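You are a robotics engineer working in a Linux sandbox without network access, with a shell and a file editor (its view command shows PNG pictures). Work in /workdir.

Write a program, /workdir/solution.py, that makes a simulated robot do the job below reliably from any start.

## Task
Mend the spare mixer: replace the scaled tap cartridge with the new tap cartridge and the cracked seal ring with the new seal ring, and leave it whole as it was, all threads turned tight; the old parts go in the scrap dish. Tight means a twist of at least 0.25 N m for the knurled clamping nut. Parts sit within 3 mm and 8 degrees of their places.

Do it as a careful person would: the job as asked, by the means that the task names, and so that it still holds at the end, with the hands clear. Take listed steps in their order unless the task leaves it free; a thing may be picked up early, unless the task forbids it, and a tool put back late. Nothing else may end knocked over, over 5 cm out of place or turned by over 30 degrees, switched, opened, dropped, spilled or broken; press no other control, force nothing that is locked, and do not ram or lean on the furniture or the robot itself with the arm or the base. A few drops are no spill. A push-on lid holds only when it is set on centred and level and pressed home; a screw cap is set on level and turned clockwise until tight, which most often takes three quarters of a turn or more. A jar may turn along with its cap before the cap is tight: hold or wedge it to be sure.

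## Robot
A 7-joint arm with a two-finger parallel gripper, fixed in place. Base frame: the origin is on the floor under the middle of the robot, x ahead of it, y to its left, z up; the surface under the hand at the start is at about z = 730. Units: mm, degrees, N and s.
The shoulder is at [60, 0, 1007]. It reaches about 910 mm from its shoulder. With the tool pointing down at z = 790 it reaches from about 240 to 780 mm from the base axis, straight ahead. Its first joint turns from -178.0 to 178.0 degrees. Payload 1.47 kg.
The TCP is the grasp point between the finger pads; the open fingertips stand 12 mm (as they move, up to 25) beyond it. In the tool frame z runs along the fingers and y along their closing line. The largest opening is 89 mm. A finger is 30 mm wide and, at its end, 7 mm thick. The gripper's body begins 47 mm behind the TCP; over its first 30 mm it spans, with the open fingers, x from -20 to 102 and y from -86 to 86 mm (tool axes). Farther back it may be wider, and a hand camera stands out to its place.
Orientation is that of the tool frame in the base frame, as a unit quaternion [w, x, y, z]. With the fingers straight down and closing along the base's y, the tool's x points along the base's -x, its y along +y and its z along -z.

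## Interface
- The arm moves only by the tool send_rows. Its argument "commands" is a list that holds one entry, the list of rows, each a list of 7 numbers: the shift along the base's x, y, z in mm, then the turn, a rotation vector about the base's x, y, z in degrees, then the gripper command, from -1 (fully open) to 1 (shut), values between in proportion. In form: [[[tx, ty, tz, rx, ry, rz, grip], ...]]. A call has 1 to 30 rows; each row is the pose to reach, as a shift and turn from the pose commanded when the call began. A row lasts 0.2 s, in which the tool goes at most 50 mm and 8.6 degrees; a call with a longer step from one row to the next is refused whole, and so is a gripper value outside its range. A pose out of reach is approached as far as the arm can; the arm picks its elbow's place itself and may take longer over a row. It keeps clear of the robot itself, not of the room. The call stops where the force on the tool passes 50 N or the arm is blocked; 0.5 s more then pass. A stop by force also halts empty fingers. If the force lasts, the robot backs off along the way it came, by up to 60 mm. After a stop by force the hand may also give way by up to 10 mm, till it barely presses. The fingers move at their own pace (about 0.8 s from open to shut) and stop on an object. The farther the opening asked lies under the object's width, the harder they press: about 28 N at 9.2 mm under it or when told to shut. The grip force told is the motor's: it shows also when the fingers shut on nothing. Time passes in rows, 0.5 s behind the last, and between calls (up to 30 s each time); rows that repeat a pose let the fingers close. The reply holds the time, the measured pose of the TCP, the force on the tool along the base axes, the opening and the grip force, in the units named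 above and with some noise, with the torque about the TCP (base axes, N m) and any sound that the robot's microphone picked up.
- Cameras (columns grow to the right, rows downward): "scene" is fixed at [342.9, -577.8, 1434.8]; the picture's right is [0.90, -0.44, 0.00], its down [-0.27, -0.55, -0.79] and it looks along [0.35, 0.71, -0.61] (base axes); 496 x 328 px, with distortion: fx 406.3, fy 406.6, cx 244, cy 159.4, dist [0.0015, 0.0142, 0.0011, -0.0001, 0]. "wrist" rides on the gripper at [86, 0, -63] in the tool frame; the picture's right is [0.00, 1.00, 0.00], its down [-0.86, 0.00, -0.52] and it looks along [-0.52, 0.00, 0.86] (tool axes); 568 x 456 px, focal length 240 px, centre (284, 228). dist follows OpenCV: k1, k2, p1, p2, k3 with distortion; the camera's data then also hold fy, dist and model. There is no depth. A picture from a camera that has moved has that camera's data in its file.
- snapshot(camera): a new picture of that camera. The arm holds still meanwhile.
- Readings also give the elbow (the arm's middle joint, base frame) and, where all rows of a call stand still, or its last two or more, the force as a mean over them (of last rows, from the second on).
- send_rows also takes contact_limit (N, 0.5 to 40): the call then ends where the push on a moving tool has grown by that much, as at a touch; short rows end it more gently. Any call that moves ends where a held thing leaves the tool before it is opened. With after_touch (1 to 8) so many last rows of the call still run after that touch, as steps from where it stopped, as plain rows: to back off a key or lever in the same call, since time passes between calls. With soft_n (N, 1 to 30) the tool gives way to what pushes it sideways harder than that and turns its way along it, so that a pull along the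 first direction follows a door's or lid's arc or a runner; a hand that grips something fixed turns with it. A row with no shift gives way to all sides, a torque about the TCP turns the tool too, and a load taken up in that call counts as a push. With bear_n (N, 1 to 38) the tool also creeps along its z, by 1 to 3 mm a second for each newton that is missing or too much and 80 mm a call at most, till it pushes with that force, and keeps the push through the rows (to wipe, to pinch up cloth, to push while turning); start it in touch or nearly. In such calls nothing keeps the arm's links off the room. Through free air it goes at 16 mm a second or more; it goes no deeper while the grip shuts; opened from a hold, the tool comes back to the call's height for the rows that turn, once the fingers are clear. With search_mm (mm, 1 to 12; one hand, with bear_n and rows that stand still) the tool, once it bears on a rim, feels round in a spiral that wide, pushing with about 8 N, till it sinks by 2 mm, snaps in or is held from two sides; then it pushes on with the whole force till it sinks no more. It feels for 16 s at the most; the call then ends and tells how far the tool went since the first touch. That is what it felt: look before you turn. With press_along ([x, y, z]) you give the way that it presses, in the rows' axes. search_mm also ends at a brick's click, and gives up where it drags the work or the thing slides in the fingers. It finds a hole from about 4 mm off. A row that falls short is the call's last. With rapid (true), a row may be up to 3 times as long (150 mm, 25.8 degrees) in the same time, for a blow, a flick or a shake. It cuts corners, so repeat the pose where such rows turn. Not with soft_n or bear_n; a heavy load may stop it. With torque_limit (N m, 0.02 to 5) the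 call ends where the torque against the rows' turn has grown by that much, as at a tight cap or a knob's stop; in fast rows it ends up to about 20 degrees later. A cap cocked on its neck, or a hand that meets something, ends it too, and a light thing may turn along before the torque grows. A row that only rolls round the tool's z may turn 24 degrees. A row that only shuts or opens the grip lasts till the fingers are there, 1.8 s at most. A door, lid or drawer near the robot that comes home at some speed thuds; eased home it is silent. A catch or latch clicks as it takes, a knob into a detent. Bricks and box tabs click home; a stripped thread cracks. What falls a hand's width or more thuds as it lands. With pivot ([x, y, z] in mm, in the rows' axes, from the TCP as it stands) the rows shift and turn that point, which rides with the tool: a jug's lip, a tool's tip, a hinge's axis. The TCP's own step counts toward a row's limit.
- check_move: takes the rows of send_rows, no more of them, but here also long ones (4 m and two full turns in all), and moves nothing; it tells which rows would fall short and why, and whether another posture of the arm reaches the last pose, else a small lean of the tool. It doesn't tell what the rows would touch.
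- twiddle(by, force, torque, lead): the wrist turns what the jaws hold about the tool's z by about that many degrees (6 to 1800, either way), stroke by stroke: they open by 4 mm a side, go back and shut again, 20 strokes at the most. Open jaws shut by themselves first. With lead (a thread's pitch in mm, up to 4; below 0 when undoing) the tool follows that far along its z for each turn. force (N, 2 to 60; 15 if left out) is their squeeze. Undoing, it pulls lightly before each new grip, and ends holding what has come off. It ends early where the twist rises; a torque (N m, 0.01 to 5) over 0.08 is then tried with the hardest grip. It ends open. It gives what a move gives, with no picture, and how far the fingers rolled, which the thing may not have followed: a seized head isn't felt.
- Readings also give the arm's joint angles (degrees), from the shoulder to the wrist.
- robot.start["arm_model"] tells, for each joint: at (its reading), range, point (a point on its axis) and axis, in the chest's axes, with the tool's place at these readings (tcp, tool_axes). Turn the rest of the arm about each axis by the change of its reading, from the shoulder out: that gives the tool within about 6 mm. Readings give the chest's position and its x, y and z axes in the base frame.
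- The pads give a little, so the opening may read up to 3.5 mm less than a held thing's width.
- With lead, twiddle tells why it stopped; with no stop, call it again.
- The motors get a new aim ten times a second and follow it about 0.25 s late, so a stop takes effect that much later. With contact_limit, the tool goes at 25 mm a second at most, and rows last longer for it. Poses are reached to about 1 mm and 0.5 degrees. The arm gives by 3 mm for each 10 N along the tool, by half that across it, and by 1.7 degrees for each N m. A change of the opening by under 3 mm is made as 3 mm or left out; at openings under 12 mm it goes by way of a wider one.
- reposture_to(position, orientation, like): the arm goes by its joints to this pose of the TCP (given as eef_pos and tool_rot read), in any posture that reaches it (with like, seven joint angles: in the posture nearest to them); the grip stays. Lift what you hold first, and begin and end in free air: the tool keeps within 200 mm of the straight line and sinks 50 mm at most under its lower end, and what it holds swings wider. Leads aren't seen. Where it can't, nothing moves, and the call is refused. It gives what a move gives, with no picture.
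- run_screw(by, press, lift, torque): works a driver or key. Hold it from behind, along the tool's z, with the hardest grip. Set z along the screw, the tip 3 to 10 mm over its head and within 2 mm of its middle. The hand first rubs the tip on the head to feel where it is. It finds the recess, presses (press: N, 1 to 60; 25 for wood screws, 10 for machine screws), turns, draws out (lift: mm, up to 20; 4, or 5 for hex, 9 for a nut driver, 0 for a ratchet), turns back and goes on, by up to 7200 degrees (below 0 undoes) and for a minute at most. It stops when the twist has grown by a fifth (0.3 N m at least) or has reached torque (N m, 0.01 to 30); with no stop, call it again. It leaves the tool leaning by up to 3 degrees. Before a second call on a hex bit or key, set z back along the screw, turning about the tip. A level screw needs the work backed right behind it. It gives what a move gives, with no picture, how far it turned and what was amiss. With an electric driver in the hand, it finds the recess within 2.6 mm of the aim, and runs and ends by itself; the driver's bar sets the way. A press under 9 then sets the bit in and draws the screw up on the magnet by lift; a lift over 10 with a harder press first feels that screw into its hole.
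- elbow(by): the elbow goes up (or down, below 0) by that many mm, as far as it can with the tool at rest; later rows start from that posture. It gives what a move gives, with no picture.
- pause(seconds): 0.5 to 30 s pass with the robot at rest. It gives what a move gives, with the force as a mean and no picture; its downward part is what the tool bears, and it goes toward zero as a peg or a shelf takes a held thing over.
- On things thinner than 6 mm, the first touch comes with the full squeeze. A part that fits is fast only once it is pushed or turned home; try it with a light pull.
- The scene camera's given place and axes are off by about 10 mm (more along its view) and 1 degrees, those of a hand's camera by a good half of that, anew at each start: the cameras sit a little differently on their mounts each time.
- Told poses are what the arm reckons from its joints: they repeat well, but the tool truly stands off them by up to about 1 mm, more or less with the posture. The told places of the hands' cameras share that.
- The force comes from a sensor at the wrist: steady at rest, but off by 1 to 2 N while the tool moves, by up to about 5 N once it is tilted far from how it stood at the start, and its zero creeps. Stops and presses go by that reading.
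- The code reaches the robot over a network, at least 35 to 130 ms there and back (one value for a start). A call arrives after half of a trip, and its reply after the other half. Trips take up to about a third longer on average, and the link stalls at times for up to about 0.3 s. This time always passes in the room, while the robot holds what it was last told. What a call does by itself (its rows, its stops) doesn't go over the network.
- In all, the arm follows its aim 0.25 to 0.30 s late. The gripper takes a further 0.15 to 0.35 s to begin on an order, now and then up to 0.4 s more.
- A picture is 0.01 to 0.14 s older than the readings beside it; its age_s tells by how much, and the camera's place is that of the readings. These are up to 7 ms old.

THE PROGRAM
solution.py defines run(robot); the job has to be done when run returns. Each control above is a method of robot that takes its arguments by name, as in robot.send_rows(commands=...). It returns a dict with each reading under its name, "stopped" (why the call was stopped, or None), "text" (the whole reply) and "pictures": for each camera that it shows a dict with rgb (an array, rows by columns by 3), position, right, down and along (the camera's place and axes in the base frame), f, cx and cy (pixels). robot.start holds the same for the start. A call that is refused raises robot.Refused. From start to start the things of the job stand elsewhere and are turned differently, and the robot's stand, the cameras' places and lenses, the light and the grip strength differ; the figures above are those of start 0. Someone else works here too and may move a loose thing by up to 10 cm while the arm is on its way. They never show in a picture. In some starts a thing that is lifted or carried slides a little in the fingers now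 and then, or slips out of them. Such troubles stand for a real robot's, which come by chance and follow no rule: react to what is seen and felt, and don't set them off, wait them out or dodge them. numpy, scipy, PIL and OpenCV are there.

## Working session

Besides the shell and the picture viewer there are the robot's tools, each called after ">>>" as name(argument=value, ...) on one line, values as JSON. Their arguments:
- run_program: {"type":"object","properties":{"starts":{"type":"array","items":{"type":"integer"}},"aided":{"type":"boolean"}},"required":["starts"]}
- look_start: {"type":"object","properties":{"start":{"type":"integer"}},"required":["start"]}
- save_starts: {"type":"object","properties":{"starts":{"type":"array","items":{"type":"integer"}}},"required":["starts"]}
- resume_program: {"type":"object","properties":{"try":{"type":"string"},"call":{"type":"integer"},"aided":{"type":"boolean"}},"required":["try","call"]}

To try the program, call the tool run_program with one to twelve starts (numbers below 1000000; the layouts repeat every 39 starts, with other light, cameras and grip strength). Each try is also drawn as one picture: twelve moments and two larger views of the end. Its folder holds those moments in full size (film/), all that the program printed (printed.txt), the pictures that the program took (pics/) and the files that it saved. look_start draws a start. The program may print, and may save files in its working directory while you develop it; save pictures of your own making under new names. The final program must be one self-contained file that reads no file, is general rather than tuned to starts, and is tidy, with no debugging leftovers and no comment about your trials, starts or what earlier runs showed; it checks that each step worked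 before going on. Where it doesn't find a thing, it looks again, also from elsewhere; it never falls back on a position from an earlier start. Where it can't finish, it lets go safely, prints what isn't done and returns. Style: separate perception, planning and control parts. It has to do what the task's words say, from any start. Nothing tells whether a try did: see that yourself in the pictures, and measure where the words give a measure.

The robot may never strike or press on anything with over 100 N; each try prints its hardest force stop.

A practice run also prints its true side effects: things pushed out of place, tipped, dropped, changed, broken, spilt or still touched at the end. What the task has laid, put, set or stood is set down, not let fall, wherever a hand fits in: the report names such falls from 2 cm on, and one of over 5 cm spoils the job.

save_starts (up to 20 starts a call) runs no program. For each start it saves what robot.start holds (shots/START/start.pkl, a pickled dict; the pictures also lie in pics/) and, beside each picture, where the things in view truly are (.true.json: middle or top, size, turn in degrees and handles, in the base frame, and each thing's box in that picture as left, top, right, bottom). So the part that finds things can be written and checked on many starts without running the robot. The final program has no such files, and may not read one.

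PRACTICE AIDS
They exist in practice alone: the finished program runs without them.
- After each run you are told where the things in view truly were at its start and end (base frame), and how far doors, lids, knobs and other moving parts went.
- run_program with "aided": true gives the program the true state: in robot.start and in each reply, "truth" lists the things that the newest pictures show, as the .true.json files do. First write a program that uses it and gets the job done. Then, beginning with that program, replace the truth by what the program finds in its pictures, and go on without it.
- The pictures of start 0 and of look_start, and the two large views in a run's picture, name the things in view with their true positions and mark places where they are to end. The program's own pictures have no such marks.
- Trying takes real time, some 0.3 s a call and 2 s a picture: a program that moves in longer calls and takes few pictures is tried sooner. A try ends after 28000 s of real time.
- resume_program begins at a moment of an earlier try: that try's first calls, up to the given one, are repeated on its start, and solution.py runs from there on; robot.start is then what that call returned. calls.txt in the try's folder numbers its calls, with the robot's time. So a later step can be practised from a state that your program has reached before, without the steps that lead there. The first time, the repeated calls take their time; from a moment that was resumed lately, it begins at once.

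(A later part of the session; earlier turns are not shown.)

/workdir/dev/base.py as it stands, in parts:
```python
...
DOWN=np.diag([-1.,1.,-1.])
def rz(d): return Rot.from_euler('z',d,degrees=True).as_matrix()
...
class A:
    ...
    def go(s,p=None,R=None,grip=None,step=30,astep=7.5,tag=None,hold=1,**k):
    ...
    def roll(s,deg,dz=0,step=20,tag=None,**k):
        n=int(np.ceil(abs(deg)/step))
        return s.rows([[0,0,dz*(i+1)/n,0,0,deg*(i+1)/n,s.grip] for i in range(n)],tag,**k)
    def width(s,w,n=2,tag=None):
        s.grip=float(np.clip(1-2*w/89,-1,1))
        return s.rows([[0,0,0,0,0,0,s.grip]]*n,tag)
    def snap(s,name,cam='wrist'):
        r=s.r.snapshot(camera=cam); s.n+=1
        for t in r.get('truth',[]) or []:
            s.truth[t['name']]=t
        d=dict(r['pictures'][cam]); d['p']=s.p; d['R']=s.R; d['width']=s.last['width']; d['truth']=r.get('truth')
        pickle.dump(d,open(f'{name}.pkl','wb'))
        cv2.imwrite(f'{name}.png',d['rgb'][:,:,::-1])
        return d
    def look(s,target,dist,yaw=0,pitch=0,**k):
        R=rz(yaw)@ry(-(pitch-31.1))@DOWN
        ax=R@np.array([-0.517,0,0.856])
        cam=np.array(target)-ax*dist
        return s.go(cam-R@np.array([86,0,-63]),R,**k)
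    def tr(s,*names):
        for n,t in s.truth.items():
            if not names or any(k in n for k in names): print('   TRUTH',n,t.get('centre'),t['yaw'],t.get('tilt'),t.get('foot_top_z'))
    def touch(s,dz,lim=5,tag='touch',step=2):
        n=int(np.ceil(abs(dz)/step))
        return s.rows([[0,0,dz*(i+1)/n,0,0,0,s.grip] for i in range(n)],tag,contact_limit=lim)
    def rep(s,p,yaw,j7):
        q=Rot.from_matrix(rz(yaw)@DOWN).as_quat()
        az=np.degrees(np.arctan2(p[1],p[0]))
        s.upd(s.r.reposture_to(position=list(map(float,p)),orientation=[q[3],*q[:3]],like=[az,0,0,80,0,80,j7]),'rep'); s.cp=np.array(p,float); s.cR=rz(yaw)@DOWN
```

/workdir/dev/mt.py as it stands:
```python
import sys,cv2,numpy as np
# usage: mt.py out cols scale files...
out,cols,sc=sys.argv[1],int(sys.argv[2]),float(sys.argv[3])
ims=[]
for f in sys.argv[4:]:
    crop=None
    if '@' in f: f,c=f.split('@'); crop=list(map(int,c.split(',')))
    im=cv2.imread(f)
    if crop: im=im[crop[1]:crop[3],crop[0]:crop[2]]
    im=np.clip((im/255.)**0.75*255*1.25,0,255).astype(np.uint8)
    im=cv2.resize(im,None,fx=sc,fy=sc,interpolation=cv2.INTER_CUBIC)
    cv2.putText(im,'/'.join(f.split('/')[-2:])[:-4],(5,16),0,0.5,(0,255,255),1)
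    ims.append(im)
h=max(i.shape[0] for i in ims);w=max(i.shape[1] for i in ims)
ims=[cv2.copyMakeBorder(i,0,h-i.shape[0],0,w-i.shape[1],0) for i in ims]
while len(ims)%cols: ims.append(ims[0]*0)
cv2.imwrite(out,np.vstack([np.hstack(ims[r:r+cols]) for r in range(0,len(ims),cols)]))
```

```bash
cd /workdir; R=runs/013_start1; cat $R/printed.txt | cut -c1-200;  python3 dev/mt.py tmp/b.png 6 1.5 $(for f in $R/k*.png; do echo $f@180,150,390,400; done)
```

```text
[1 up] p=[615.1   7.9 890.1] y=-90.3 F=[ 0.4  0.4 -0.4] Tz=0.01 w=47.2 g=28 j7=-46 
[2 pull] p=[615.3   8.  893.9] y=-90.3 F=[ 0.6  0.2 -0.5] Tz=0.0 w=47.2 g=27 j7=-46 
   TRUTH cracked seal ring [616.0, 6.0, 874.0] -90.0 0 [870.0, 878.0]
[4 pull] p=[615.5   7.9 898.4] y=-90.3 F=[ 0.5  0.3 -0.5] Tz=0.01 w=47.2 g=28 j7=-46 
   TRUTH cracked seal ring [616.0, 6.0, 878.0] -90.0 0 [874.0, 882.0]
[6 pull] p=[615.3   7.9 902.1] y=-90.3 F=[ 0.5  0.5 -0.7] Tz=0.0 w=47.2 g=28 j7=-46 
   TRUTH cracked seal ring [615.0, 6.0, 882.0] -90.0 0 [878.0, 886.0]
[8 pull] p=[615.2   7.5 906.2] y=-90.3 F=[ 0.5  0.6 -0.5] Tz=0.0 w=47.2 g=28 j7=-46 
   TRUTH cracked seal ring [615.0, 6.0, 886.0] -90.0 0 [882.0, 891.0]
[10 pull] p=[615.3   7.6 909.7] y=-90.3 F=[ 0.5  0.5 -0.4] Tz=0.0 w=47.2 g=28 j7=-46 
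   TRUTH cracked seal ring [615.0, 6.0, 890.0] -90.0 0 [886.0, 894.0]
[12 pull] p=[615.8   7.4 914.2] y=-90.5 F=[ 0.8  0.3 -0.4] Tz=0.01 w=26.9 g=0 j7=-46 stopped in row 3: the held thing left the tool
   TRUTH cracked seal ring [618.0, 5.0, 855.0] -94.0 30 [836.0, 875.0]
```

View /workdir/tmp/b.png

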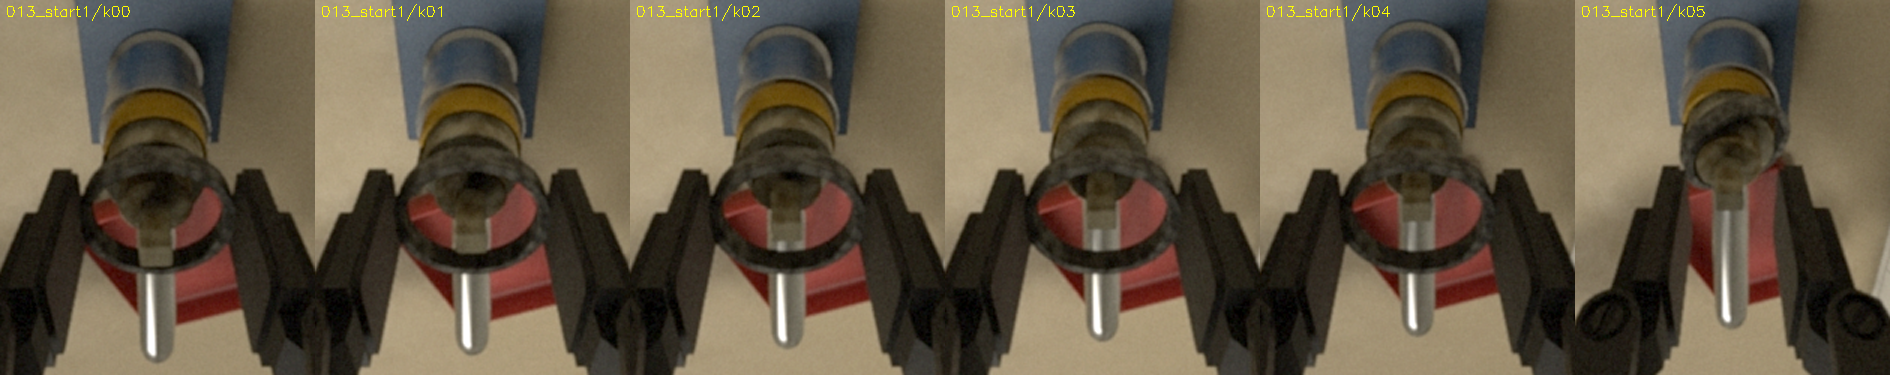

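```bash
cd /workdir; cat > dev/e10.py <<'E'
def run(robot):
    a=A(robot); T=a.truth
    x,y=T['new seal ring']['centre'][:2]
    a.rep([x,y,950],-90,-90)
    a.width(60); a.go([x,y,754.5],tag='down'); a.snap('k00')
    for i,w in enumerate([50,46,43,40,37,34,30,25,15,0]):
        a.width(w,3,tag=f'w{w}'); a.snap(f'k{i+1:02d}'); a.tr('new seal')
        a.go([x,y,775],step=5,tag='up'); a.snap(f'l{i+1:02d}'); a.tr('new seal')
        a.go([x,y,754.5],step=5,tag='dn')
    a.width(60); a.snap('k20'); a.tr('new seal')
E
cat dev/base.py dev/e10.py > solution.py
```

```text
(no output)
```

>>> run_program(starts=[1], aided=true)

```text
start 1: the program ran to its end; ended at 57 s after 56 calls; force stops 0; side effects: seal ring is still touched; picture: runs/014_start1/film.png
truly, at the start (base frame, mm): new tap cartridge middle [714.0, 239.0, 764.0], turned -175.0 degrees; new seal ring middle [506.0, 96.0, 734.0], turned 70.0 degrees; dome cover middle [615.0, 8.0, 854.0], turned -90.0 degrees; tap handle middle [615.0, -31.0, 889.0], turned -90.0 degrees; scrap dish top [632.0, -182.0, 734.0], turned -67.0 degrees
truly, at the end (base frame, mm): new tap cartridge middle [714.0, 239.0, 764.0], turned -175.0 degrees; new seal ring middle [513.0, 97.0, 734.0], turned 68.0 degrees; dome cover middle [615.0, 8.0, 854.0], turned -90.0 degrees; tap handle middle [615.0, -31.0, 889.0], turned -90.0 degrees; scrap dish top [632.0, -182.0, 734.0], turned -67.0 degrees; scrap dish middle [632.0, -182.0, 744.0], turned -67.0 degrees; tap leaflet middle [862.0, -129.0, 863.0], turned -88.0 degrees
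new seal ring [506.0, 96.0, 734.0] 69.0 0 [730.0, 738.0]
[27 up] p=[505.9  95.8 767.7] y=-90.1 F=[ 0.1 -0.1  0. ] Tz=0.0 w=36.7 g=0 j7=-77 stopped in row 4: the held thing left the tool
   TRUTH new seal ring [506.0, 96.0, 734.0] 69.0 0 [730.0, 738.0]
[29 dn] p=[507.1  96.1 761.9] y=-90.2 F=[-3.6 -0.7 14.2] Tz=0.01 w=37.4 g=3 j7=-77 
[30 w34] p=[507.3  96.1 762.2] y=-90.2 F=[-4.5 -0.8 14.8] Tz=-0.01 w=35.1 g=4 j7=-77 
   TRUTH new seal ring [506.0, 96.0, 734.0] 69.0 0 [730.0, 738.0]
[32 up] p=[505.4  95.5 765.6] y=-90.2 F=[ 0.3  0.5 -0.2] Tz=0.01 w=33.9 g=0 j7=-77 stopped in row 3: the held thing left the tool
   TRUTH new seal ring [505.0, 96.0, 734.0] 69.0 0 [730.0, 738.0]
[34 dn] p=[506.5  95.6 761.8] y=-90.2 F=[-5.1 -2.1 16.5] Tz=0.03 w=35.1 g=4 j7=-77 
[35 w30] p=[507.6  95.8 762.1] y=-90.2 F=[-5.1 -2.  16.9] Tz=0.01 w=31.2 g=5 j7=-77 
   TRUTH new seal ring [505.0, 96.0, 734.0] 69.0 0 [730.0, 738.0]
[37 up] p=[505.6  95.4 765.7] y=-90.2 F=[0.2 0.  0. ] Tz=0.0 w=29.2 g=0 j7=-77 stopped in row 3: the held thing left the tool
   TRUTH new seal ring [505.0, 96.0, 734.0] 69.0 0 [730.0, 738.0]
[39 dn] p=[507.2  95.6 762.2] y=-90.2 F=[-5.1 -2.1 16.7] Tz=0.03 w=30.8 g=3 j7=-77 
[40 w25] p=[511.1  95.3 762.3] y=-90.3 F=[-0.7  0.1  2.4] Tz=0.0 w=25.0 g=0 j7=-77 stopped in row 2: the held thing left the tool
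   TRUTH new seal ring [506.0, 96.0, 736.0] 69.0 4 [729.0, 742.0]
[42 up] p=[506.2  95.9 773.9] y=-90.3 F=[ 0.2  0.1 -0.1] Tz=0.0 w=25.0 g=0 j7=-76 
   TRUTH new seal ring [505.0, 96.0, 734.0] 69.0 0 [730.0, 738.0]
[44 dn] p=[507.2  96.  762.3] y=-90.3 F=[-7.3 -1.6 19. ] Tz=0.02 w=26.9 g=4 j7=-76 
[45 w15] p=[511.6  96.2 762.8] y=-90.4 F=[-0.9  0.   2.5] Tz=0.01 w=14.4 g=0 j7=-76 stopped in row 2: the held thing left the tool
   TRUTH new seal ring [506.0, 96.0, 734.0] 68.0 0 [730.0, 738.0]
[47 up] p=[506.1  95.7 773.8] y=-90.5 F=[ 0.3  0.1 -0.1] Tz=0.0 w=14.8 g=0 j7=-76 
   TRUTH new seal ring [506.0, 96.0, 734.0] 68.0 0 [730.0, 738.0]
[49 dn] p=[510.2  95.8 760.1] y=-90.3 F=[ 1.  -0.5 10.3] Tz=0.01 w=15.2 g=1 j7=-76 
[50 w0] p=[505.9  96.3 754.1] y=-90.5 F=[-0.7 -0.3  3.5] Tz=-0.01 w=0.0 g=21 j7=-76 
   TRUTH new seal ring [506.0, 96.0, 734.0] 68.0 0 [730.0, 738.0]
[52 up] p=[506.   96.  773.5] y=-90.5 F=[ 0.6  0.1 -0.1] Tz=0.0 w=0.0 g=21 j7=-76 
   TRUTH new seal ring [506.0, 96.0, 734.0] 68.0 0 [730.0, 738.0]
[54 dn] p=[506.7  96.  754.4] y=-90.5 F=[0.2 0.1 2.6] Tz=0.0 w=0.0 g=21 j7=-76 
   TRUTH new seal ring [513.0, 97.0, 734.0] 68.0 1 [730.0, 739.0]
```

```bash
cd /workdir; R=runs/014_start1; head -24 $R/printed.txt | cut -c1-200;  python3 dev/mt.py tmp/b.png 8 1.2 $(for f in $R/[kl]*.png; do echo $f@180,200,390,380; done)
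```

```text
[1 rep] p=[505.6  96.  949.6] y=-90.2 F=[0.3 0.2 0. ] Tz=0.0 w=88.9 g=0 j7=-78 
[3 down] p=[506.2  95.8 754.5] y=-90.2 F=[0.3 0.2 0.2] Tz=0.0 w=60.1 g=0 j7=-77 
[5 w50] p=[506.2  95.8 754.7] y=-90.2 F=[0.2 0.2 0.1] Tz=0.0 w=49.9 g=0 j7=-77 
   TRUTH new seal ring [506.0, 96.0, 734.0] 70.0 0 [730.0, 738.0]
[7 up] p=[505.9  96.  775.1] y=-90.2 F=[0.1 0.1 0.1] Tz=0.0 w=49.9 g=0 j7=-77 
   TRUTH new seal ring [506.0, 96.0, 734.0] 70.0 0 [730.0, 738.0]
[9 dn] p=[506.3  96.2 754.1] y=-90.2 F=[0.3 0.1 0.1] Tz=0.0 w=49.9 g=0 j7=-77 
[10 w46] p=[506.4  96.3 754.2] y=-90.2 F=[0.4 0.1 0.5] Tz=0.01 w=46.4 g=1 j7=-77 
   TRUTH new seal ring [507.0, 96.0, 734.0] 69.0 0 [730.0, 738.0]
[12 up] p=[506.   96.3 775.1] y=-90.2 F=[0.1 0.1 0. ] Tz=0.0 w=46.0 g=0 j7=-77 
   TRUTH new seal ring [506.0, 96.0, 734.0] 69.0 0 [730.0, 738.0]
[14 dn] p=[506.8  96.2 760. ] y=-90.2 F=[-3.7 -0.9 12.1] Tz=0.04 w=47.2 g=4 j7=-77 
[15 w43] p=[506.3  96.2 760.3] y=-90.2 F=[-5.5 -1.3 14.1] Tz=0.01 w=45.2 g=8 j7=-77 
   TRUTH new seal ring [506.0, 96.0, 734.0] 69.0 0 [730.0, 738.0]
[17 up] p=[505.4  95.9 766.9] y=-90.2 F=[0.3 0.1 0.1] Tz=0.0 w=42.9 g=0 j7=-77 stopped in row 4: the held thing left the tool
   TRUTH new seal ring [506.0, 96.0, 734.0] 69.0 0 [730.0, 738.0]
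[19 dn] p=[506.5  96.2 761. ] y=-90.2 F=[-5.3 -1.3 14.6] Tz=0.02 w=44.5 g=4 j7=-77 
[20 w40] p=[508.3  96.3 761.9] y=-90.2 F=[-0.7 -0.2  1.7] Tz=-0.01 w=39.4 g=0 j7=-77 stopped in row 3: the held thing left the tool
   TRUTH new seal ring [506.0, 96.0, 734.0] 69.0 0 [730.0, 738.0]
[22 up] p=[506.4  96.4 774.2] y=-90.2 F=[0.2 0.1 0.1] Tz=0.01 w=39.4 g=0 j7=-77 
   TRUTH new seal ring [506.0, 96.0, 734.0] 69.0 0 [730.0, 738.0]
[24 dn] p=[507.7  96.2 761.4] y=-90.2 F=[-3.7 -0.8 16.1] Tz=0.02 w=41.0 g=3 j7=-77 
[25 w37] p=[508.   96.3 761.7] y=-90.2 F=[-4.7 -0.7 16.6] Tz=0.01 w=38.2 g=6 j7=-77 
   TRUTH new seal ring [506.0, 96.0, 734.0] 69.0 0 [730.0, 738.0]
```

View /workdir/tmp/b.png

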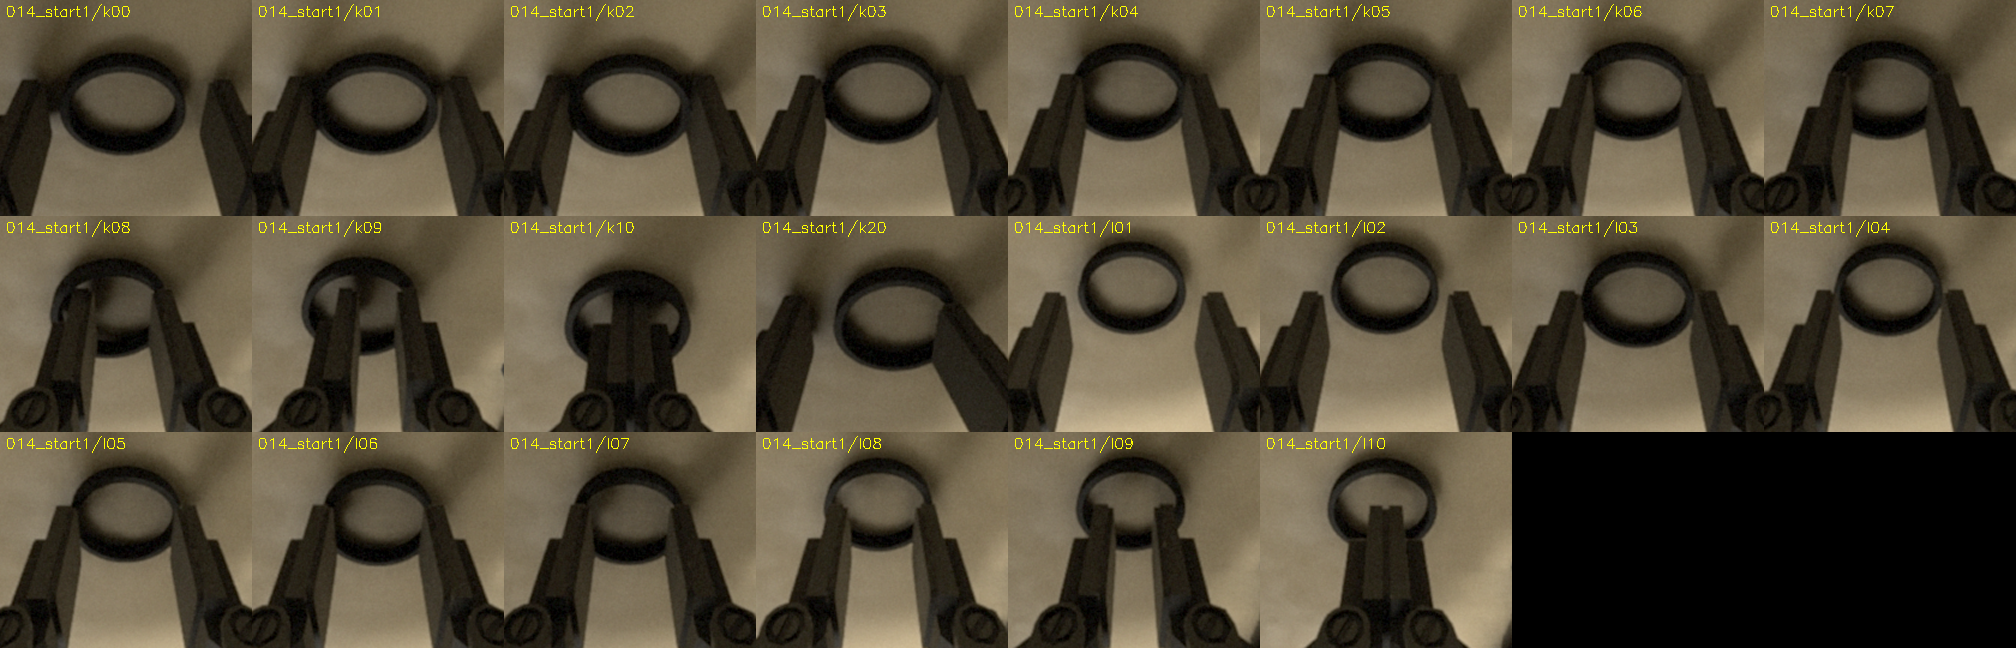

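```bash
cd /workdir; cat > dev/e10.py <<'E'
def run(robot):
    a=A(robot); T=a.truth
    x,y=T['new seal ring']['centre'][:2]
    a.rep([x,y,950],-90,-90)
    for i,w in enumerate([44,41,38,34,28,20,0]):
        x,y=a.truth['new seal ring']['centre'][:2]
        a.width(60); a.go([x,y,755])
        a.width(w,3,tag=f'w{w}'); a.snap(f'k{i+1:02d}')
        a.go([x,y,775],step=5,tag='up'); a.snap(f'l{i+1:02d}'); a.tr('new seal')
        if a.truth['new seal ring']['centre'][2]>740: a.go([x,y,756],step=5)
        a.width(60); a.go([x,y,780]); a.snap('z')
E
cat dev/base.py dev/e10.py > solution.py
```

```text
(no output)
```

>>> run_program(starts=[1], aided=true)

```text
start 1: the program ran to its end; ended at 66 s after 66 calls; force stops 0; side effects: none; picture: runs/015_start1/film.png
truly, at the start (base frame, mm): new tap cartridge middle [714.0, 239.0, 764.0], turned -175.0 degrees; new seal ring middle [506.0, 96.0, 734.0], turned 70.0 degrees; dome cover middle [615.0, 8.0, 854.0], turned -90.0 degrees; tap handle middle [615.0, -31.0, 889.0], turned -90.0 degrees; scrap dish top [632.0, -182.0, 734.0], turned -67.0 degrees
truly, at the end (base frame, mm): new tap cartridge middle [714.0, 239.0, 764.0], turned -175.0 degrees; new seal ring middle [508.0, 95.0, 734.0], turned 67.0 degrees; dome cover middle [615.0, 8.0, 854.0], turned -90.0 degrees; tap handle middle [615.0, -31.0, 889.0], turned -90.0 degrees; scrap dish top [632.0, -182.0, 734.0], turned -67.0 degrees; scrap dish middle [632.0, -182.0, 744.0], turned -67.0 degrees; tap leaflet middle [862.0, -129.0, 863.0], turned -88.0 degrees
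[1 rep] p=[505.6  96.  949.6] y=-90.2 F=[0.3 0.2 0. ] Tz=0.0 w=88.9 g=0 j7=-78 
[4 w44] p=[506.1  96.  755.1] y=-90.2 F=[0.2 0.1 0. ] Tz=-0.01 w=44.5 g=1 j7=-77 
[6 up] p=[505.9  95.9 774.9] y=-90.2 F=[0.1 0.1 0.2] Tz=0.0 w=44.1 g=0 j7=-77 
   TRUTH new seal ring [507.0, 96.0, 734.0] 68.0 0 [730.0, 738.0]
[13 w41] p=[506.7  96.2 755. ] y=-90.2 F=[0.1 0.2 0.3] Tz=0.0 w=41.3 g=1 j7=-77 
[15 up] p=[506.9  96.1 775.3] y=-90.2 F=[0.3 0.1 0.1] Tz=0.0 w=41.0 g=0 j7=-77 
   TRUTH new seal ring [507.0, 96.0, 734.0] 66.0 0 [730.0, 738.0]
[22 w38] p=[507.3  96.3 755.1] y=-90.2 F=[0.4 0.  1.4] Tz=-0.01 w=38.2 g=1 j7=-77 
[24 up] p=[507.1  96.3 775.1] y=-90.2 F=[0.4 0.  0.1] Tz=0.0 w=37.8 g=0 j7=-77 
   TRUTH new seal ring [507.0, 96.0, 734.0] 67.0 0 [730.0, 738.0]
[31 w34] p=[506.7  95.7 755.1] y=-90.2 F=[0.2 0.1 0.2] Tz=0.02 w=34.3 g=1 j7=-77 
[33 up] p=[506.6  95.7 775.1] y=-90.2 F=[0.3 0.2 0. ] Tz=0.0 w=33.9 g=0 j7=-77 
   TRUTH new seal ring [506.0, 95.0, 734.0] 67.0 0 [730.0, 738.0]
[40 w28] p=[506.   95.  755.5] y=-90.2 F=[-0.3  0.2  1.7] Tz=-0.01 w=28.5 g=1 j7=-77 
[42 up] p=[505.7  95.1 774.8] y=-90.2 F=[0.4 0.2 0. ] Tz=0.01 w=28.1 g=0 j7=-77 
   TRUTH new seal ring [507.0, 95.0, 734.0] 68.0 0 [730.0, 738.0]
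[49 w20] p=[507.2  95.  755.5] y=-90.2 F=[0.9 0.3 1.4] Tz=0.01 w=22.6 g=8 j7=-77 
[51 up] p=[506.8  95.  774.7] y=-90.2 F=[ 0.6  0.1 -0.1] Tz=0.01 w=22.6 g=8 j7=-77 
   TRUTH new seal ring [507.0, 96.0, 754.0] 67.0 0 [750.0, 758.0]
[59 w0] p=[507.2  96.3 756.7] y=-90.2 F=[-1.1 -0.3  5. ] Tz=0.01 w=21.4 g=26 j7=-76 
[61 up] p=[506.7  96.2 775. ] y=-90.2 F=[ 0.5  0.1 -0.1] Tz=0.0 w=21.4 g=26 j7=-76 
   TRUTH new seal ring [507.0, 96.0, 752.0] 67.0 0 [748.0, 756.0]
```

```bash
cd /workdir; R=runs/015_start1; python3 dev/mt.py tmp/b.png 7 1.3 $(for f in $R/[kl]*.png; do echo $f@180,200,390,380; done)
```

```text
(no output)
```

View /workdir/tmp/b.png

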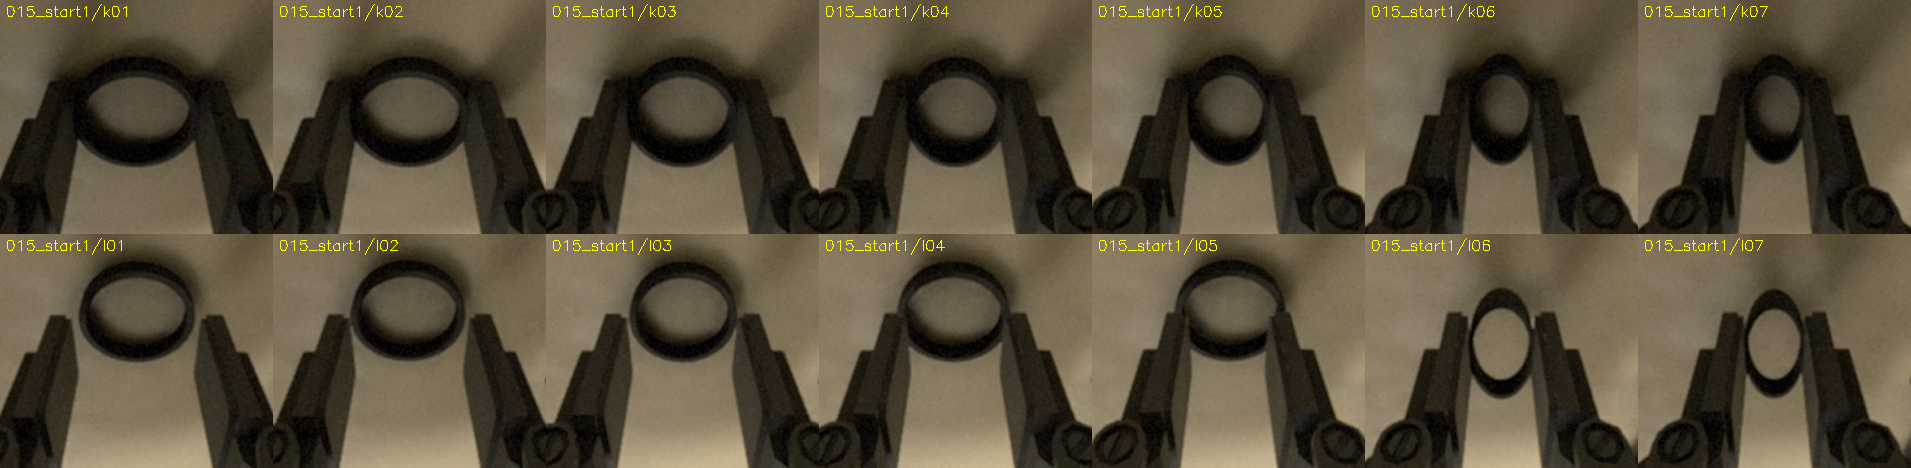

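```bash
cd /workdir; cat > dev/e8.py <<'E'
def run(robot):
    a=A(robot); T=a.truth
    mx,my=T['dome cover']['centre'][:2]
    R=rz(-90)@DOWN
    def over(x,y,z=965): a.go([*a.cp[:2],z]); a.go([x,y,z],R)
    def park(x,y,z,w):
        over(x,y); a.go([x,y,z+8]); a.touch(-20,3,tag=None); a.width(w); a.go([x,y,850])
    def pull(tag):
        a.go(a.cp+[0,0,12],step=2,tag=tag)
        a.go([mx,my,965],step=15)
    a.rep([mx,my,1000],-90,-90)
    a.width(66); a.go([mx,my,901]); a.width(0,tag='handle'); pull('pull')
    park(430,-60,755,66)
    over(mx,my); a.width(74); a.go([mx,my,862]); a.width(0,tag='dome'); pull('pull')
    park(430,60,758,74)
    over(mx,my); a.width(66); a.go([mx,my,869]);
    a.roll(-230,tag='back')
    for k in range(4):
        a.width(0,tag='grip')
        a.roll(280,1.5*280/360,tag='undo',step=15)
        if k<3:
            a.width(58); a.roll(-280)
    pull('pull')
    park(430,180,757,66)
    over(mx,my); a.width(40); a.go([mx,my,930],rz(-180)@DOWN); a.snap('a2'); a.width(55); a.go([mx,my,876]); a.width(0,tag='cart'); a.snap('a3')
    for i in range(10): a.go(a.cp+[0,0,3],step=1.5,tag='pull')
    a.go([mx,my,965],step=15,tag='up'); a.snap('a4'); a.tr('scaled','crack')
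    dx,dy=T['scrap dish'].get('top',T['scrap dish'].get('centre'))[:2]
    park(dx+5,dy-25,790,55); a.snap('a5'); a.tr('scaled')
    over(mx,my); a.width(89); a.go([mx,my,900]); a.snap('b0')
    a.look([mx,my,845],130,-90,65); a.snap('b1')
    a.look([mx,my,845],130,-30,65); a.snap('b2')
    a.look([mx,my,845],150,-90,0); a.snap('b3')
    over(mx,my,950)
E
cat dev/base.py dev/e8.py > solution.py
```

```text
(no output)
```

>>> run_program(starts=[1], aided=true)

```text
start 1: the program ran to its end; ended at 167 s after 93 calls; force stops 0; side effects: none; picture: runs/016_start1/film.png
truly, at the start (base frame, mm): new tap cartridge middle [714.0, 239.0, 764.0], turned -175.0 degrees; new seal ring middle [506.0, 96.0, 734.0], turned 70.0 degrees; dome cover middle [615.0, 8.0, 854.0], turned -90.0 degrees; tap handle middle [615.0, -31.0, 889.0], turned -90.0 degrees; scrap dish top [632.0, -182.0, 734.0], turned -67.0 degrees
truly, at the end (base frame, mm): new seal ring middle [506.0, 96.0, 734.0], turned 70.0 degrees; knurled clamping nut middle [430.0, 181.0, 742.0], turned -99.0 degrees; dome cover middle [431.0, 60.0, 750.0], turned -90.0 degrees; tap handle middle [431.0, -99.0, 743.0], turned -90.0 degrees; scaled tap cartridge middle [638.0, -208.0, 768.0], turned 1.0 degrees; cracked seal ring middle [615.0, 8.0, 836.0], turned -90.0 degrees; scrap dish top [632.0, -182.0, 734.0], turned -67.0 degrees; scrap dish middle [632.0, -182.0, 744.0], turned -67.0 degrees; tap leaflet middle [862.0, -129.0, 863.0], turned -88.0 degrees
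2 0.1 0.3] Tz=0.01 w=88.9 g=0 j7=-89 
[4 handle] p=[614.7   7.4 900.8] y=-89.8 F=[ 0.2 -0.1  0.1] Tz=0.0 w=44.1 g=28 j7=-89 
[5 pull] p=[615.4   8.1 913.1] y=-89.8 F=[ 0.1  0.2 -1.2] Tz=-0.01 w=44.1 g=27 j7=-89 heard: pop
[17 dome] p=[614.8   8.2 861.9] y=-89.8 F=[ 0.2  0.  -0.2] Tz=-0.01 w=52.6 g=28 j7=-89 
[18 pull] p=[615.1   8.  873.9] y=-89.8 F=[ 0.2  0.1 -0.3] Tz=0.01 w=52.6 g=28 j7=-89 heard: pop
[30 back] p=[614.8   7.8 869.3] y=39.8 F=[0.5 0.4 0.4] Tz=0.01 w=65.9 g=0 j7=129 
[31 grip] p=[614.9   7.5 869.3] y=40.0 F=[0.1 0.4 2. ] Tz=0.05 w=47.2 g=27 j7=129 
[32 undo] p=[615.    6.8 870.8] y=-39.5 F=[ 0.4 -2.9 -0.7] Tz=-0.04 w=47.2 g=28 j7=-136 
[35 grip] p=[614.9   7.4 870. ] y=40.0 F=[-2.8 -1.3  1.5] Tz=0.04 w=47.2 g=28 j7=129 
[36 undo] p=[615.3   6.8 871.1] y=-39.9 F=[-0.2 -2.8 -0.2] Tz=-0.03 w=47.2 g=28 j7=-136 
[39 grip] p=[615.1   7.5 871.1] y=40.1 F=[ 0.4  0.  -0.1] Tz=0.03 w=46.8 g=28 j7=129 
[40 undo] p=[614.9   6.7 872.3] y=-39.8 F=[ 0.9 -2.5 -0.8] Tz=-0.02 w=46.8 g=28 j7=-136 
[43 grip] p=[615.1   7.6 872.5] y=40.0 F=[0.4 0.2 0.1] Tz=0.02 w=47.2 g=28 j7=129 
[44 undo] p=[615.3   7.  873.5] y=-39.7 F=[-0.3 -2.6 -0.8] Tz=0.01 w=47.2 g=28 j7=-136 
[45 pull] p=[615.2   8.  885.7] y=-40.0 F=[ 0.6  0.1 -1.3] Tz=0.0 w=47.2 g=27 j7=-136 
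[60 cart] p=[615.2   7.4 875.7] y=179.9 F=[ 0.2  0.  -0.2] Tz=0.01 w=34.7 g=28 j7=1 
[62 pull] p=[615.2   7.6 878.4] y=179.9 F=[ 0.1 -1.1 -1.4] Tz=0.01 w=34.7 g=28 j7=1 
[63 pull] p=[615.3   7.5 881.9] y=179.9 F=[ 0.1 -0.3 -0.8] Tz=0.02 w=34.7 g=28 j7=1 
[64 pull] p=[615.    7.5 885.5] y=179.9 F=[ 0.4 -0.3 -0.6] Tz=0.01 w=34.7 g=28 j7=1 
[65 pull] p=[615.3   7.2 887.3] y=179.9 F=[ 0.3  0.1 -1. ] Tz=0.02 w=34.7 g=28 j7=1 
[66 pull] p=[615.    7.3 890.8] y=179.9 F=[ 0.6  0.2 -1.2] Tz=-0.01 w=34.7 g=27 j7=1 
[67 pull] p=[615.6   7.4 894. ] y=179.9 F=[ 0.1 -0.9 -0.8] Tz=0.0 w=34.7 g=28 j7=1 
[68 pull] p=[615.2   7.5 896.6] y=179.9 F=[ 0.9 -0.3 -1.3] Tz=0.0 w=34.7 g=28 j7=1 
[69 pull] p=[615.    7.5 899.5] y=179.9 F=[ 0.7  0.3 -1.1] Tz=0.01 w=34.7 g=28 j7=1 
[70 pull] p=[615.2   7.7 902.5] y=179.9 F=[ 0.6  0.6 -0.9] Tz=0.0 w=34.7 g=28 j7=1 
[71 pull] p=[614.9   7.8 906.1] y=179.9 F=[ 0.5  0.6 -1. ] Tz=0.0 w=34.7 g=28 j7=1 
[72 up] p=[615.1   8.1 965.2] y=179.9 F=[ 0.6  0.7 -1. ] Tz=0.0 w=34.7 g=28 j7=1 
   TRUTH scaled tap cartridge [614.0, 9.0, 945.0] -90.0 0 [911.0, 979.0]
   TRUTH cracked seal ring [615.0, 8.0, 836.0] -90.0 0 [832.0, 840.0]
   TRUTH scaled tap cartridge [638.0, -208.0, 768.0] 1.0 0 [734.0, 802.0]
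```

```bash
cd /workdir; R=runs/016_start1; tail -1 $R/calls.txt; python3 dev/mt.py tmp/b.png 4 1.6 $(for f in $R/[ab]*.png; do echo $f@130,80,440,400; done)
```

```text
93 166.5 s send_rows
```

View /workdir/tmp/b.png

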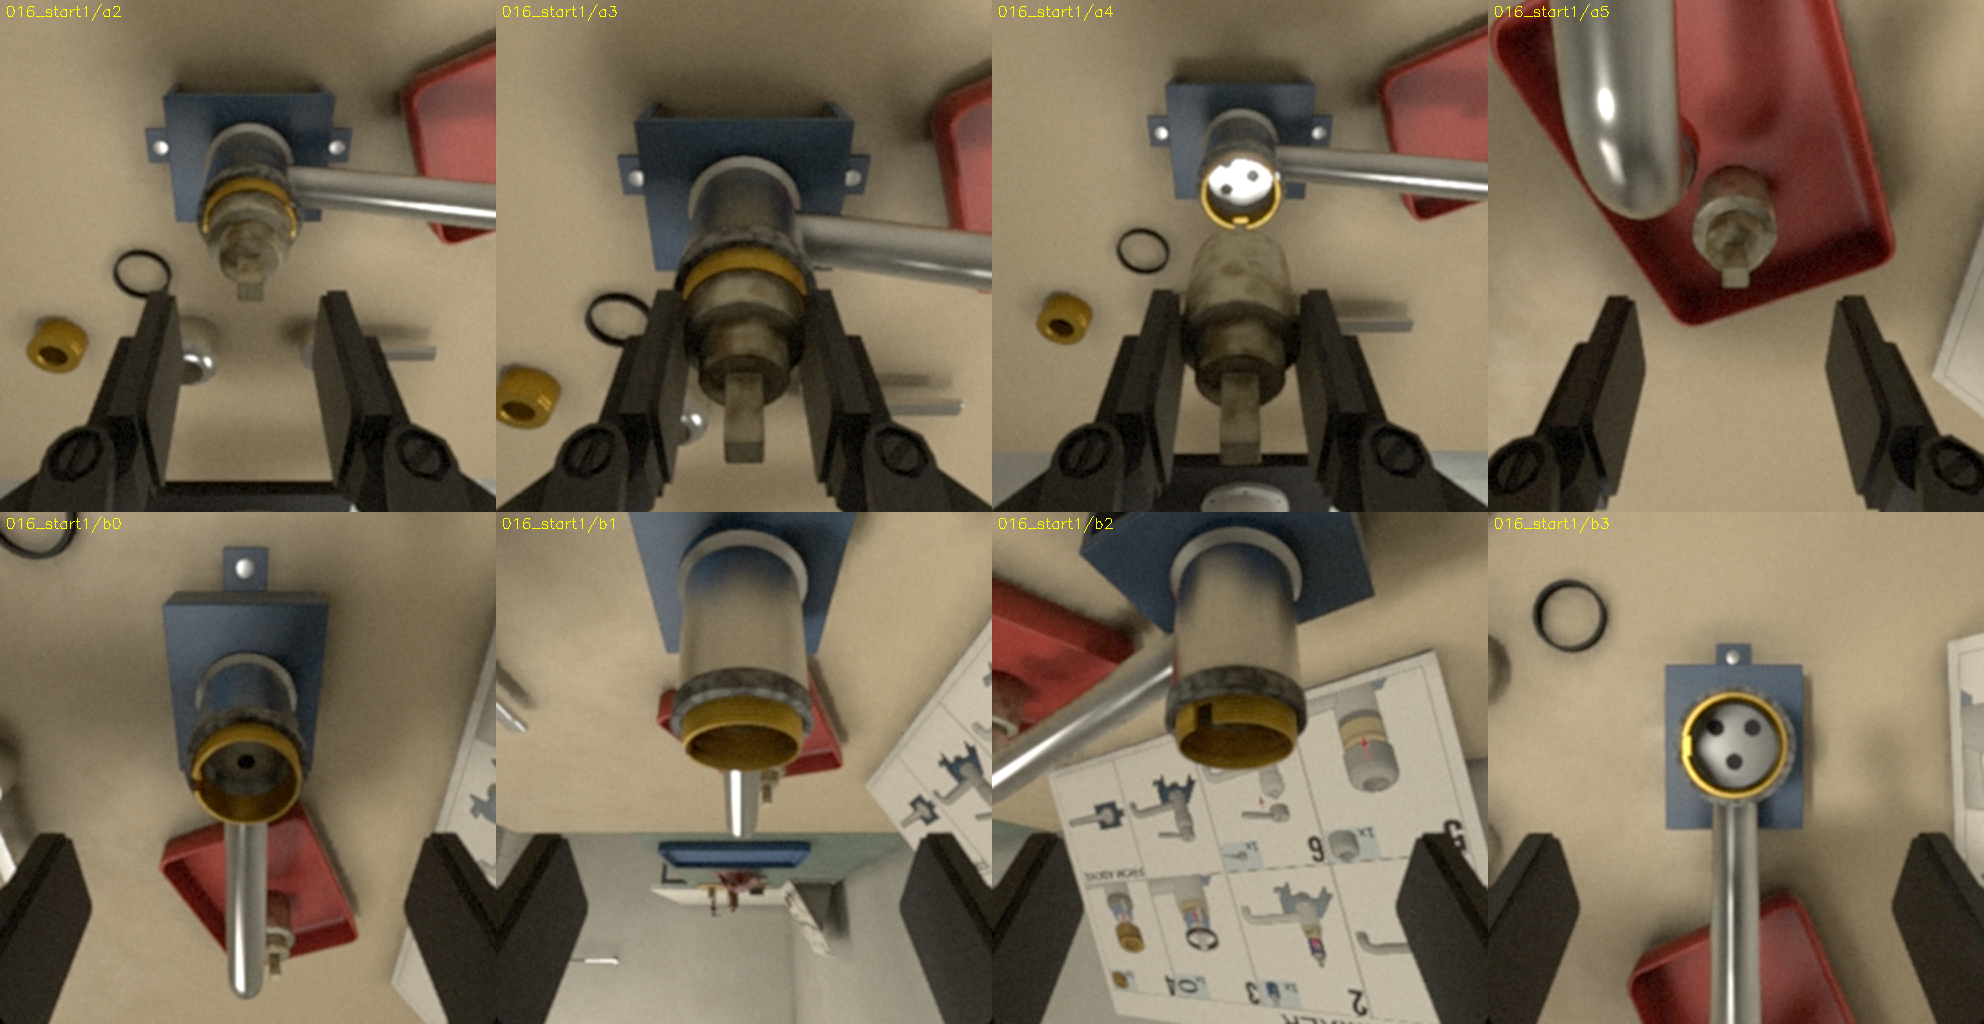

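```bash
cd /workdir; cat > dev/e11.py <<'E'
def run(robot):
    a=A(robot); T=a.truth
    mx,my=615,7.6
    R=rz(-90)@DOWN
    a.width(60); a.go([mx,my,858],R); a.width(0,tag='grip'); a.snap('k00')
    a.go([mx,my,868],step=3,tag='up')
    for i in range(14):
        r=a.go(a.cp+[0,0,1.5],step=.75,tag='pull'); a.snap(f'k{i+1:02d}'); a.tr('crack')
        if r['stopped'] or a.w<40: break
    a.width(0,tag='grip'); a.snap('k20'); a.tr('crack')
    a.go([mx,my,940],step=15,tag='up'); a.snap('k21'); a.tr('crack')
E
cat dev/base.py dev/e11.py > solution.py
```

```text
(no output)
```

>>> resume_program(try="runs/016_start1", call=93, aided=true)

```text
start 1: the program ran to its end; ended at 180 s after 13 calls; force stops 3, the hardest at 50 N; side effects: old seal ring is still touched; picture: runs/017_start1/film.png
truly, at the start (base frame, mm): new tap cartridge middle [714.0, 239.0, 764.0], turned -175.0 degrees; new seal ring middle [506.0, 96.0, 734.0], turned 70.0 degrees; dome cover middle [615.0, 8.0, 854.0], turned -90.0 degrees; tap handle middle [615.0, -31.0, 889.0], turned -90.0 degrees; scrap dish top [632.0, -182.0, 734.0], turned -67.0 degrees
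truly, at the end (base frame, mm): new seal ring middle [506.0, 96.0, 734.0], turned 70.0 degrees; knurled clamping nut middle [430.0, 181.0, 742.0], turned -99.0 degrees; dome cover middle [431.0, 60.0, 750.0], turned -90.0 degrees; tap handle middle [431.0, -99.0, 743.0], turned -90.0 degrees; scaled tap cartridge middle [638.0, -208.0, 768.0], turned 1.0 degrees; cracked seal ring middle [615.0, 8.0, 849.0], turned -90.0 degrees; scrap dish top [632.0, -182.0, 734.0], turned -67.0 degrees; scrap dish middle [632.0, -182.0, 744.0], turned -67.0 degrees; tap leaflet middle [862.0, -129.0, 863.0], turned -88.0 degrees
[3 grip] p=[614.5   7.3 857.8] y=-90.2 F=[ 0.5  0.4 -0.3] Tz=0.01 w=47.2 g=28 j7=-86 
[5 up] p=[614.6   7.8 868.3] y=-90.2 F=[ 0.5  0.4 -0.6] Tz=0.01 w=47.2 g=27 j7=-86 
[6 pull] p=[614.7   7.8 869.5] y=-90.2 F=[ 0.6  0.3 -0.6] Tz=0.01 w=47.2 g=28 j7=-86 
   TRUTH cracked seal ring [615.0, 8.0, 848.0] -90.0 0 [844.0, 852.0]
[8 pull] p=[614.6   7.5 870.3] y=-90.1 F=[-7.  -0.2 23.2] Tz=0.06 w=42.9 g=17 j7=-86 stops so far: 1, the hardest at 50 N | stopped in row 3: the force on the tool passed its limit at 50 N (the readings are from after the stop)
   TRUTH cracked seal ring [615.0, 8.0, 848.0] -90.0 0 [844.0, 852.0]
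[10 grip] p=[614.6   7.5 870.2] y=-90.1 F=[-2.8  0.3  2.6] Tz=0.01 w=42.9 g=24 j7=-86 stops so far: 2, the hardest at 50 N | stopped in row 2: the force on the tool passed its limit at 50 N (the readings are from after the stop)
   TRUTH cracked seal ring [615.0, 8.0, 848.0] -90.0 0 [844.0, 852.0]
[12 up] p=[615.    7.2 873.4] y=-90.0 F=[ 4.2  1.3 -3.2] Tz=-0.01 w=44.9 g=28 j7=-87 stops so far: 3, the hardest at 50 N | stopped in row 4: the force on the tool passed its limit at 50 N (the readings are from after the stop)
   TRUTH cracked seal ring [615.0, 8.0, 849.0] -90.0 0 [845.0, 854.0]
```

```bash
cd /workdir; R=$(ls -d runs/*|tail -1); echo $R; python3 dev/mt.py tmp/b.png 7 1.3 $(for f in $R/k*.png; do echo $f@180,170,390,380; done)
```

```text
runs/017_start1
```

View /workdir/tmp/b.png

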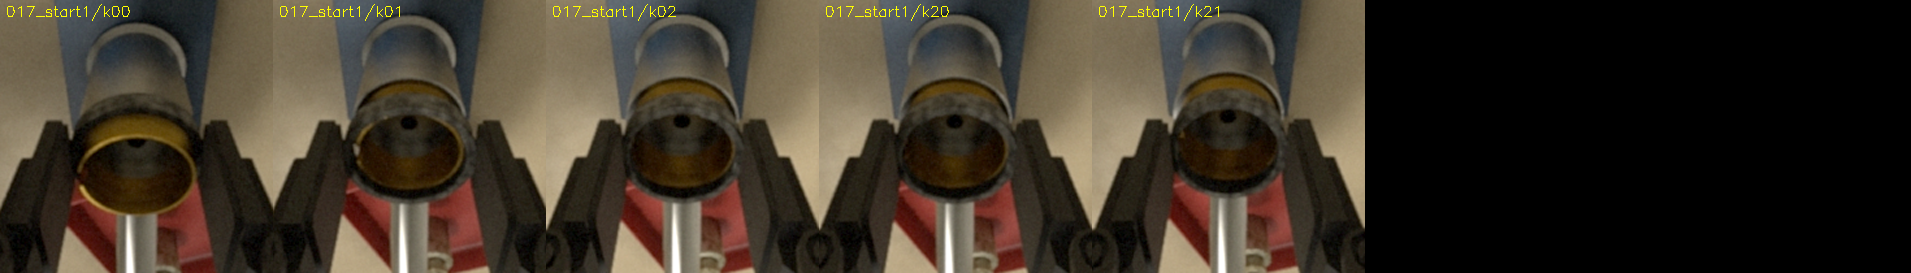

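```bash
cd /workdir; cat > dev/e12.py <<'E'
def run(robot):
    a=A(robot); a.snap('z','scene'); T=a.truth
    mx,my=615,7.6
    R=rz(-90)@DOWN
    cx,cy=714,239; cyaw=-175
    # rib direction = yaw-90; tool yaw such that rib faces away from camera
    ty=cyaw-90
    a.go([cx,cy,965]); a.roll(ty+90); a.width(60); a.go([cx,cy,830]); a.snap('k00'); a.go([cx,cy,784],tag='dn'); a.width(0,tag='grip'); a.snap('k01')
    a.go([cx,cy,980],step=20); a.go([mx,my,980],rz(-180)@DOWN); a.go([mx,my,908],tag='pre'); a.snap('k02'); a.tr('new tap')
    a.touch(-40,6,step=1.5); a.snap('k03'); a.tr('new tap')
    a.width(55); a.go([mx,my,965]); a.snap('k04'); a.tr('new tap')
    x,y=506,96
    a.go([x,y,965],R); a.width(60); a.go([x,y,756]); a.width(0,tag='grip'); a.go([x,y,965],step=20); a.go([mx,my,965]); a.go([mx,my,920]); a.snap('k05'); a.tr('new seal')
    for i in range(12):
        r=a.touch(-2,4,step=1); a.snap(f'k{i+6:02d}'); a.tr('new seal')
        if r['stopped']: break
E
cat dev/base.py dev/e12.py > solution.py
```

```text
(no output)
```

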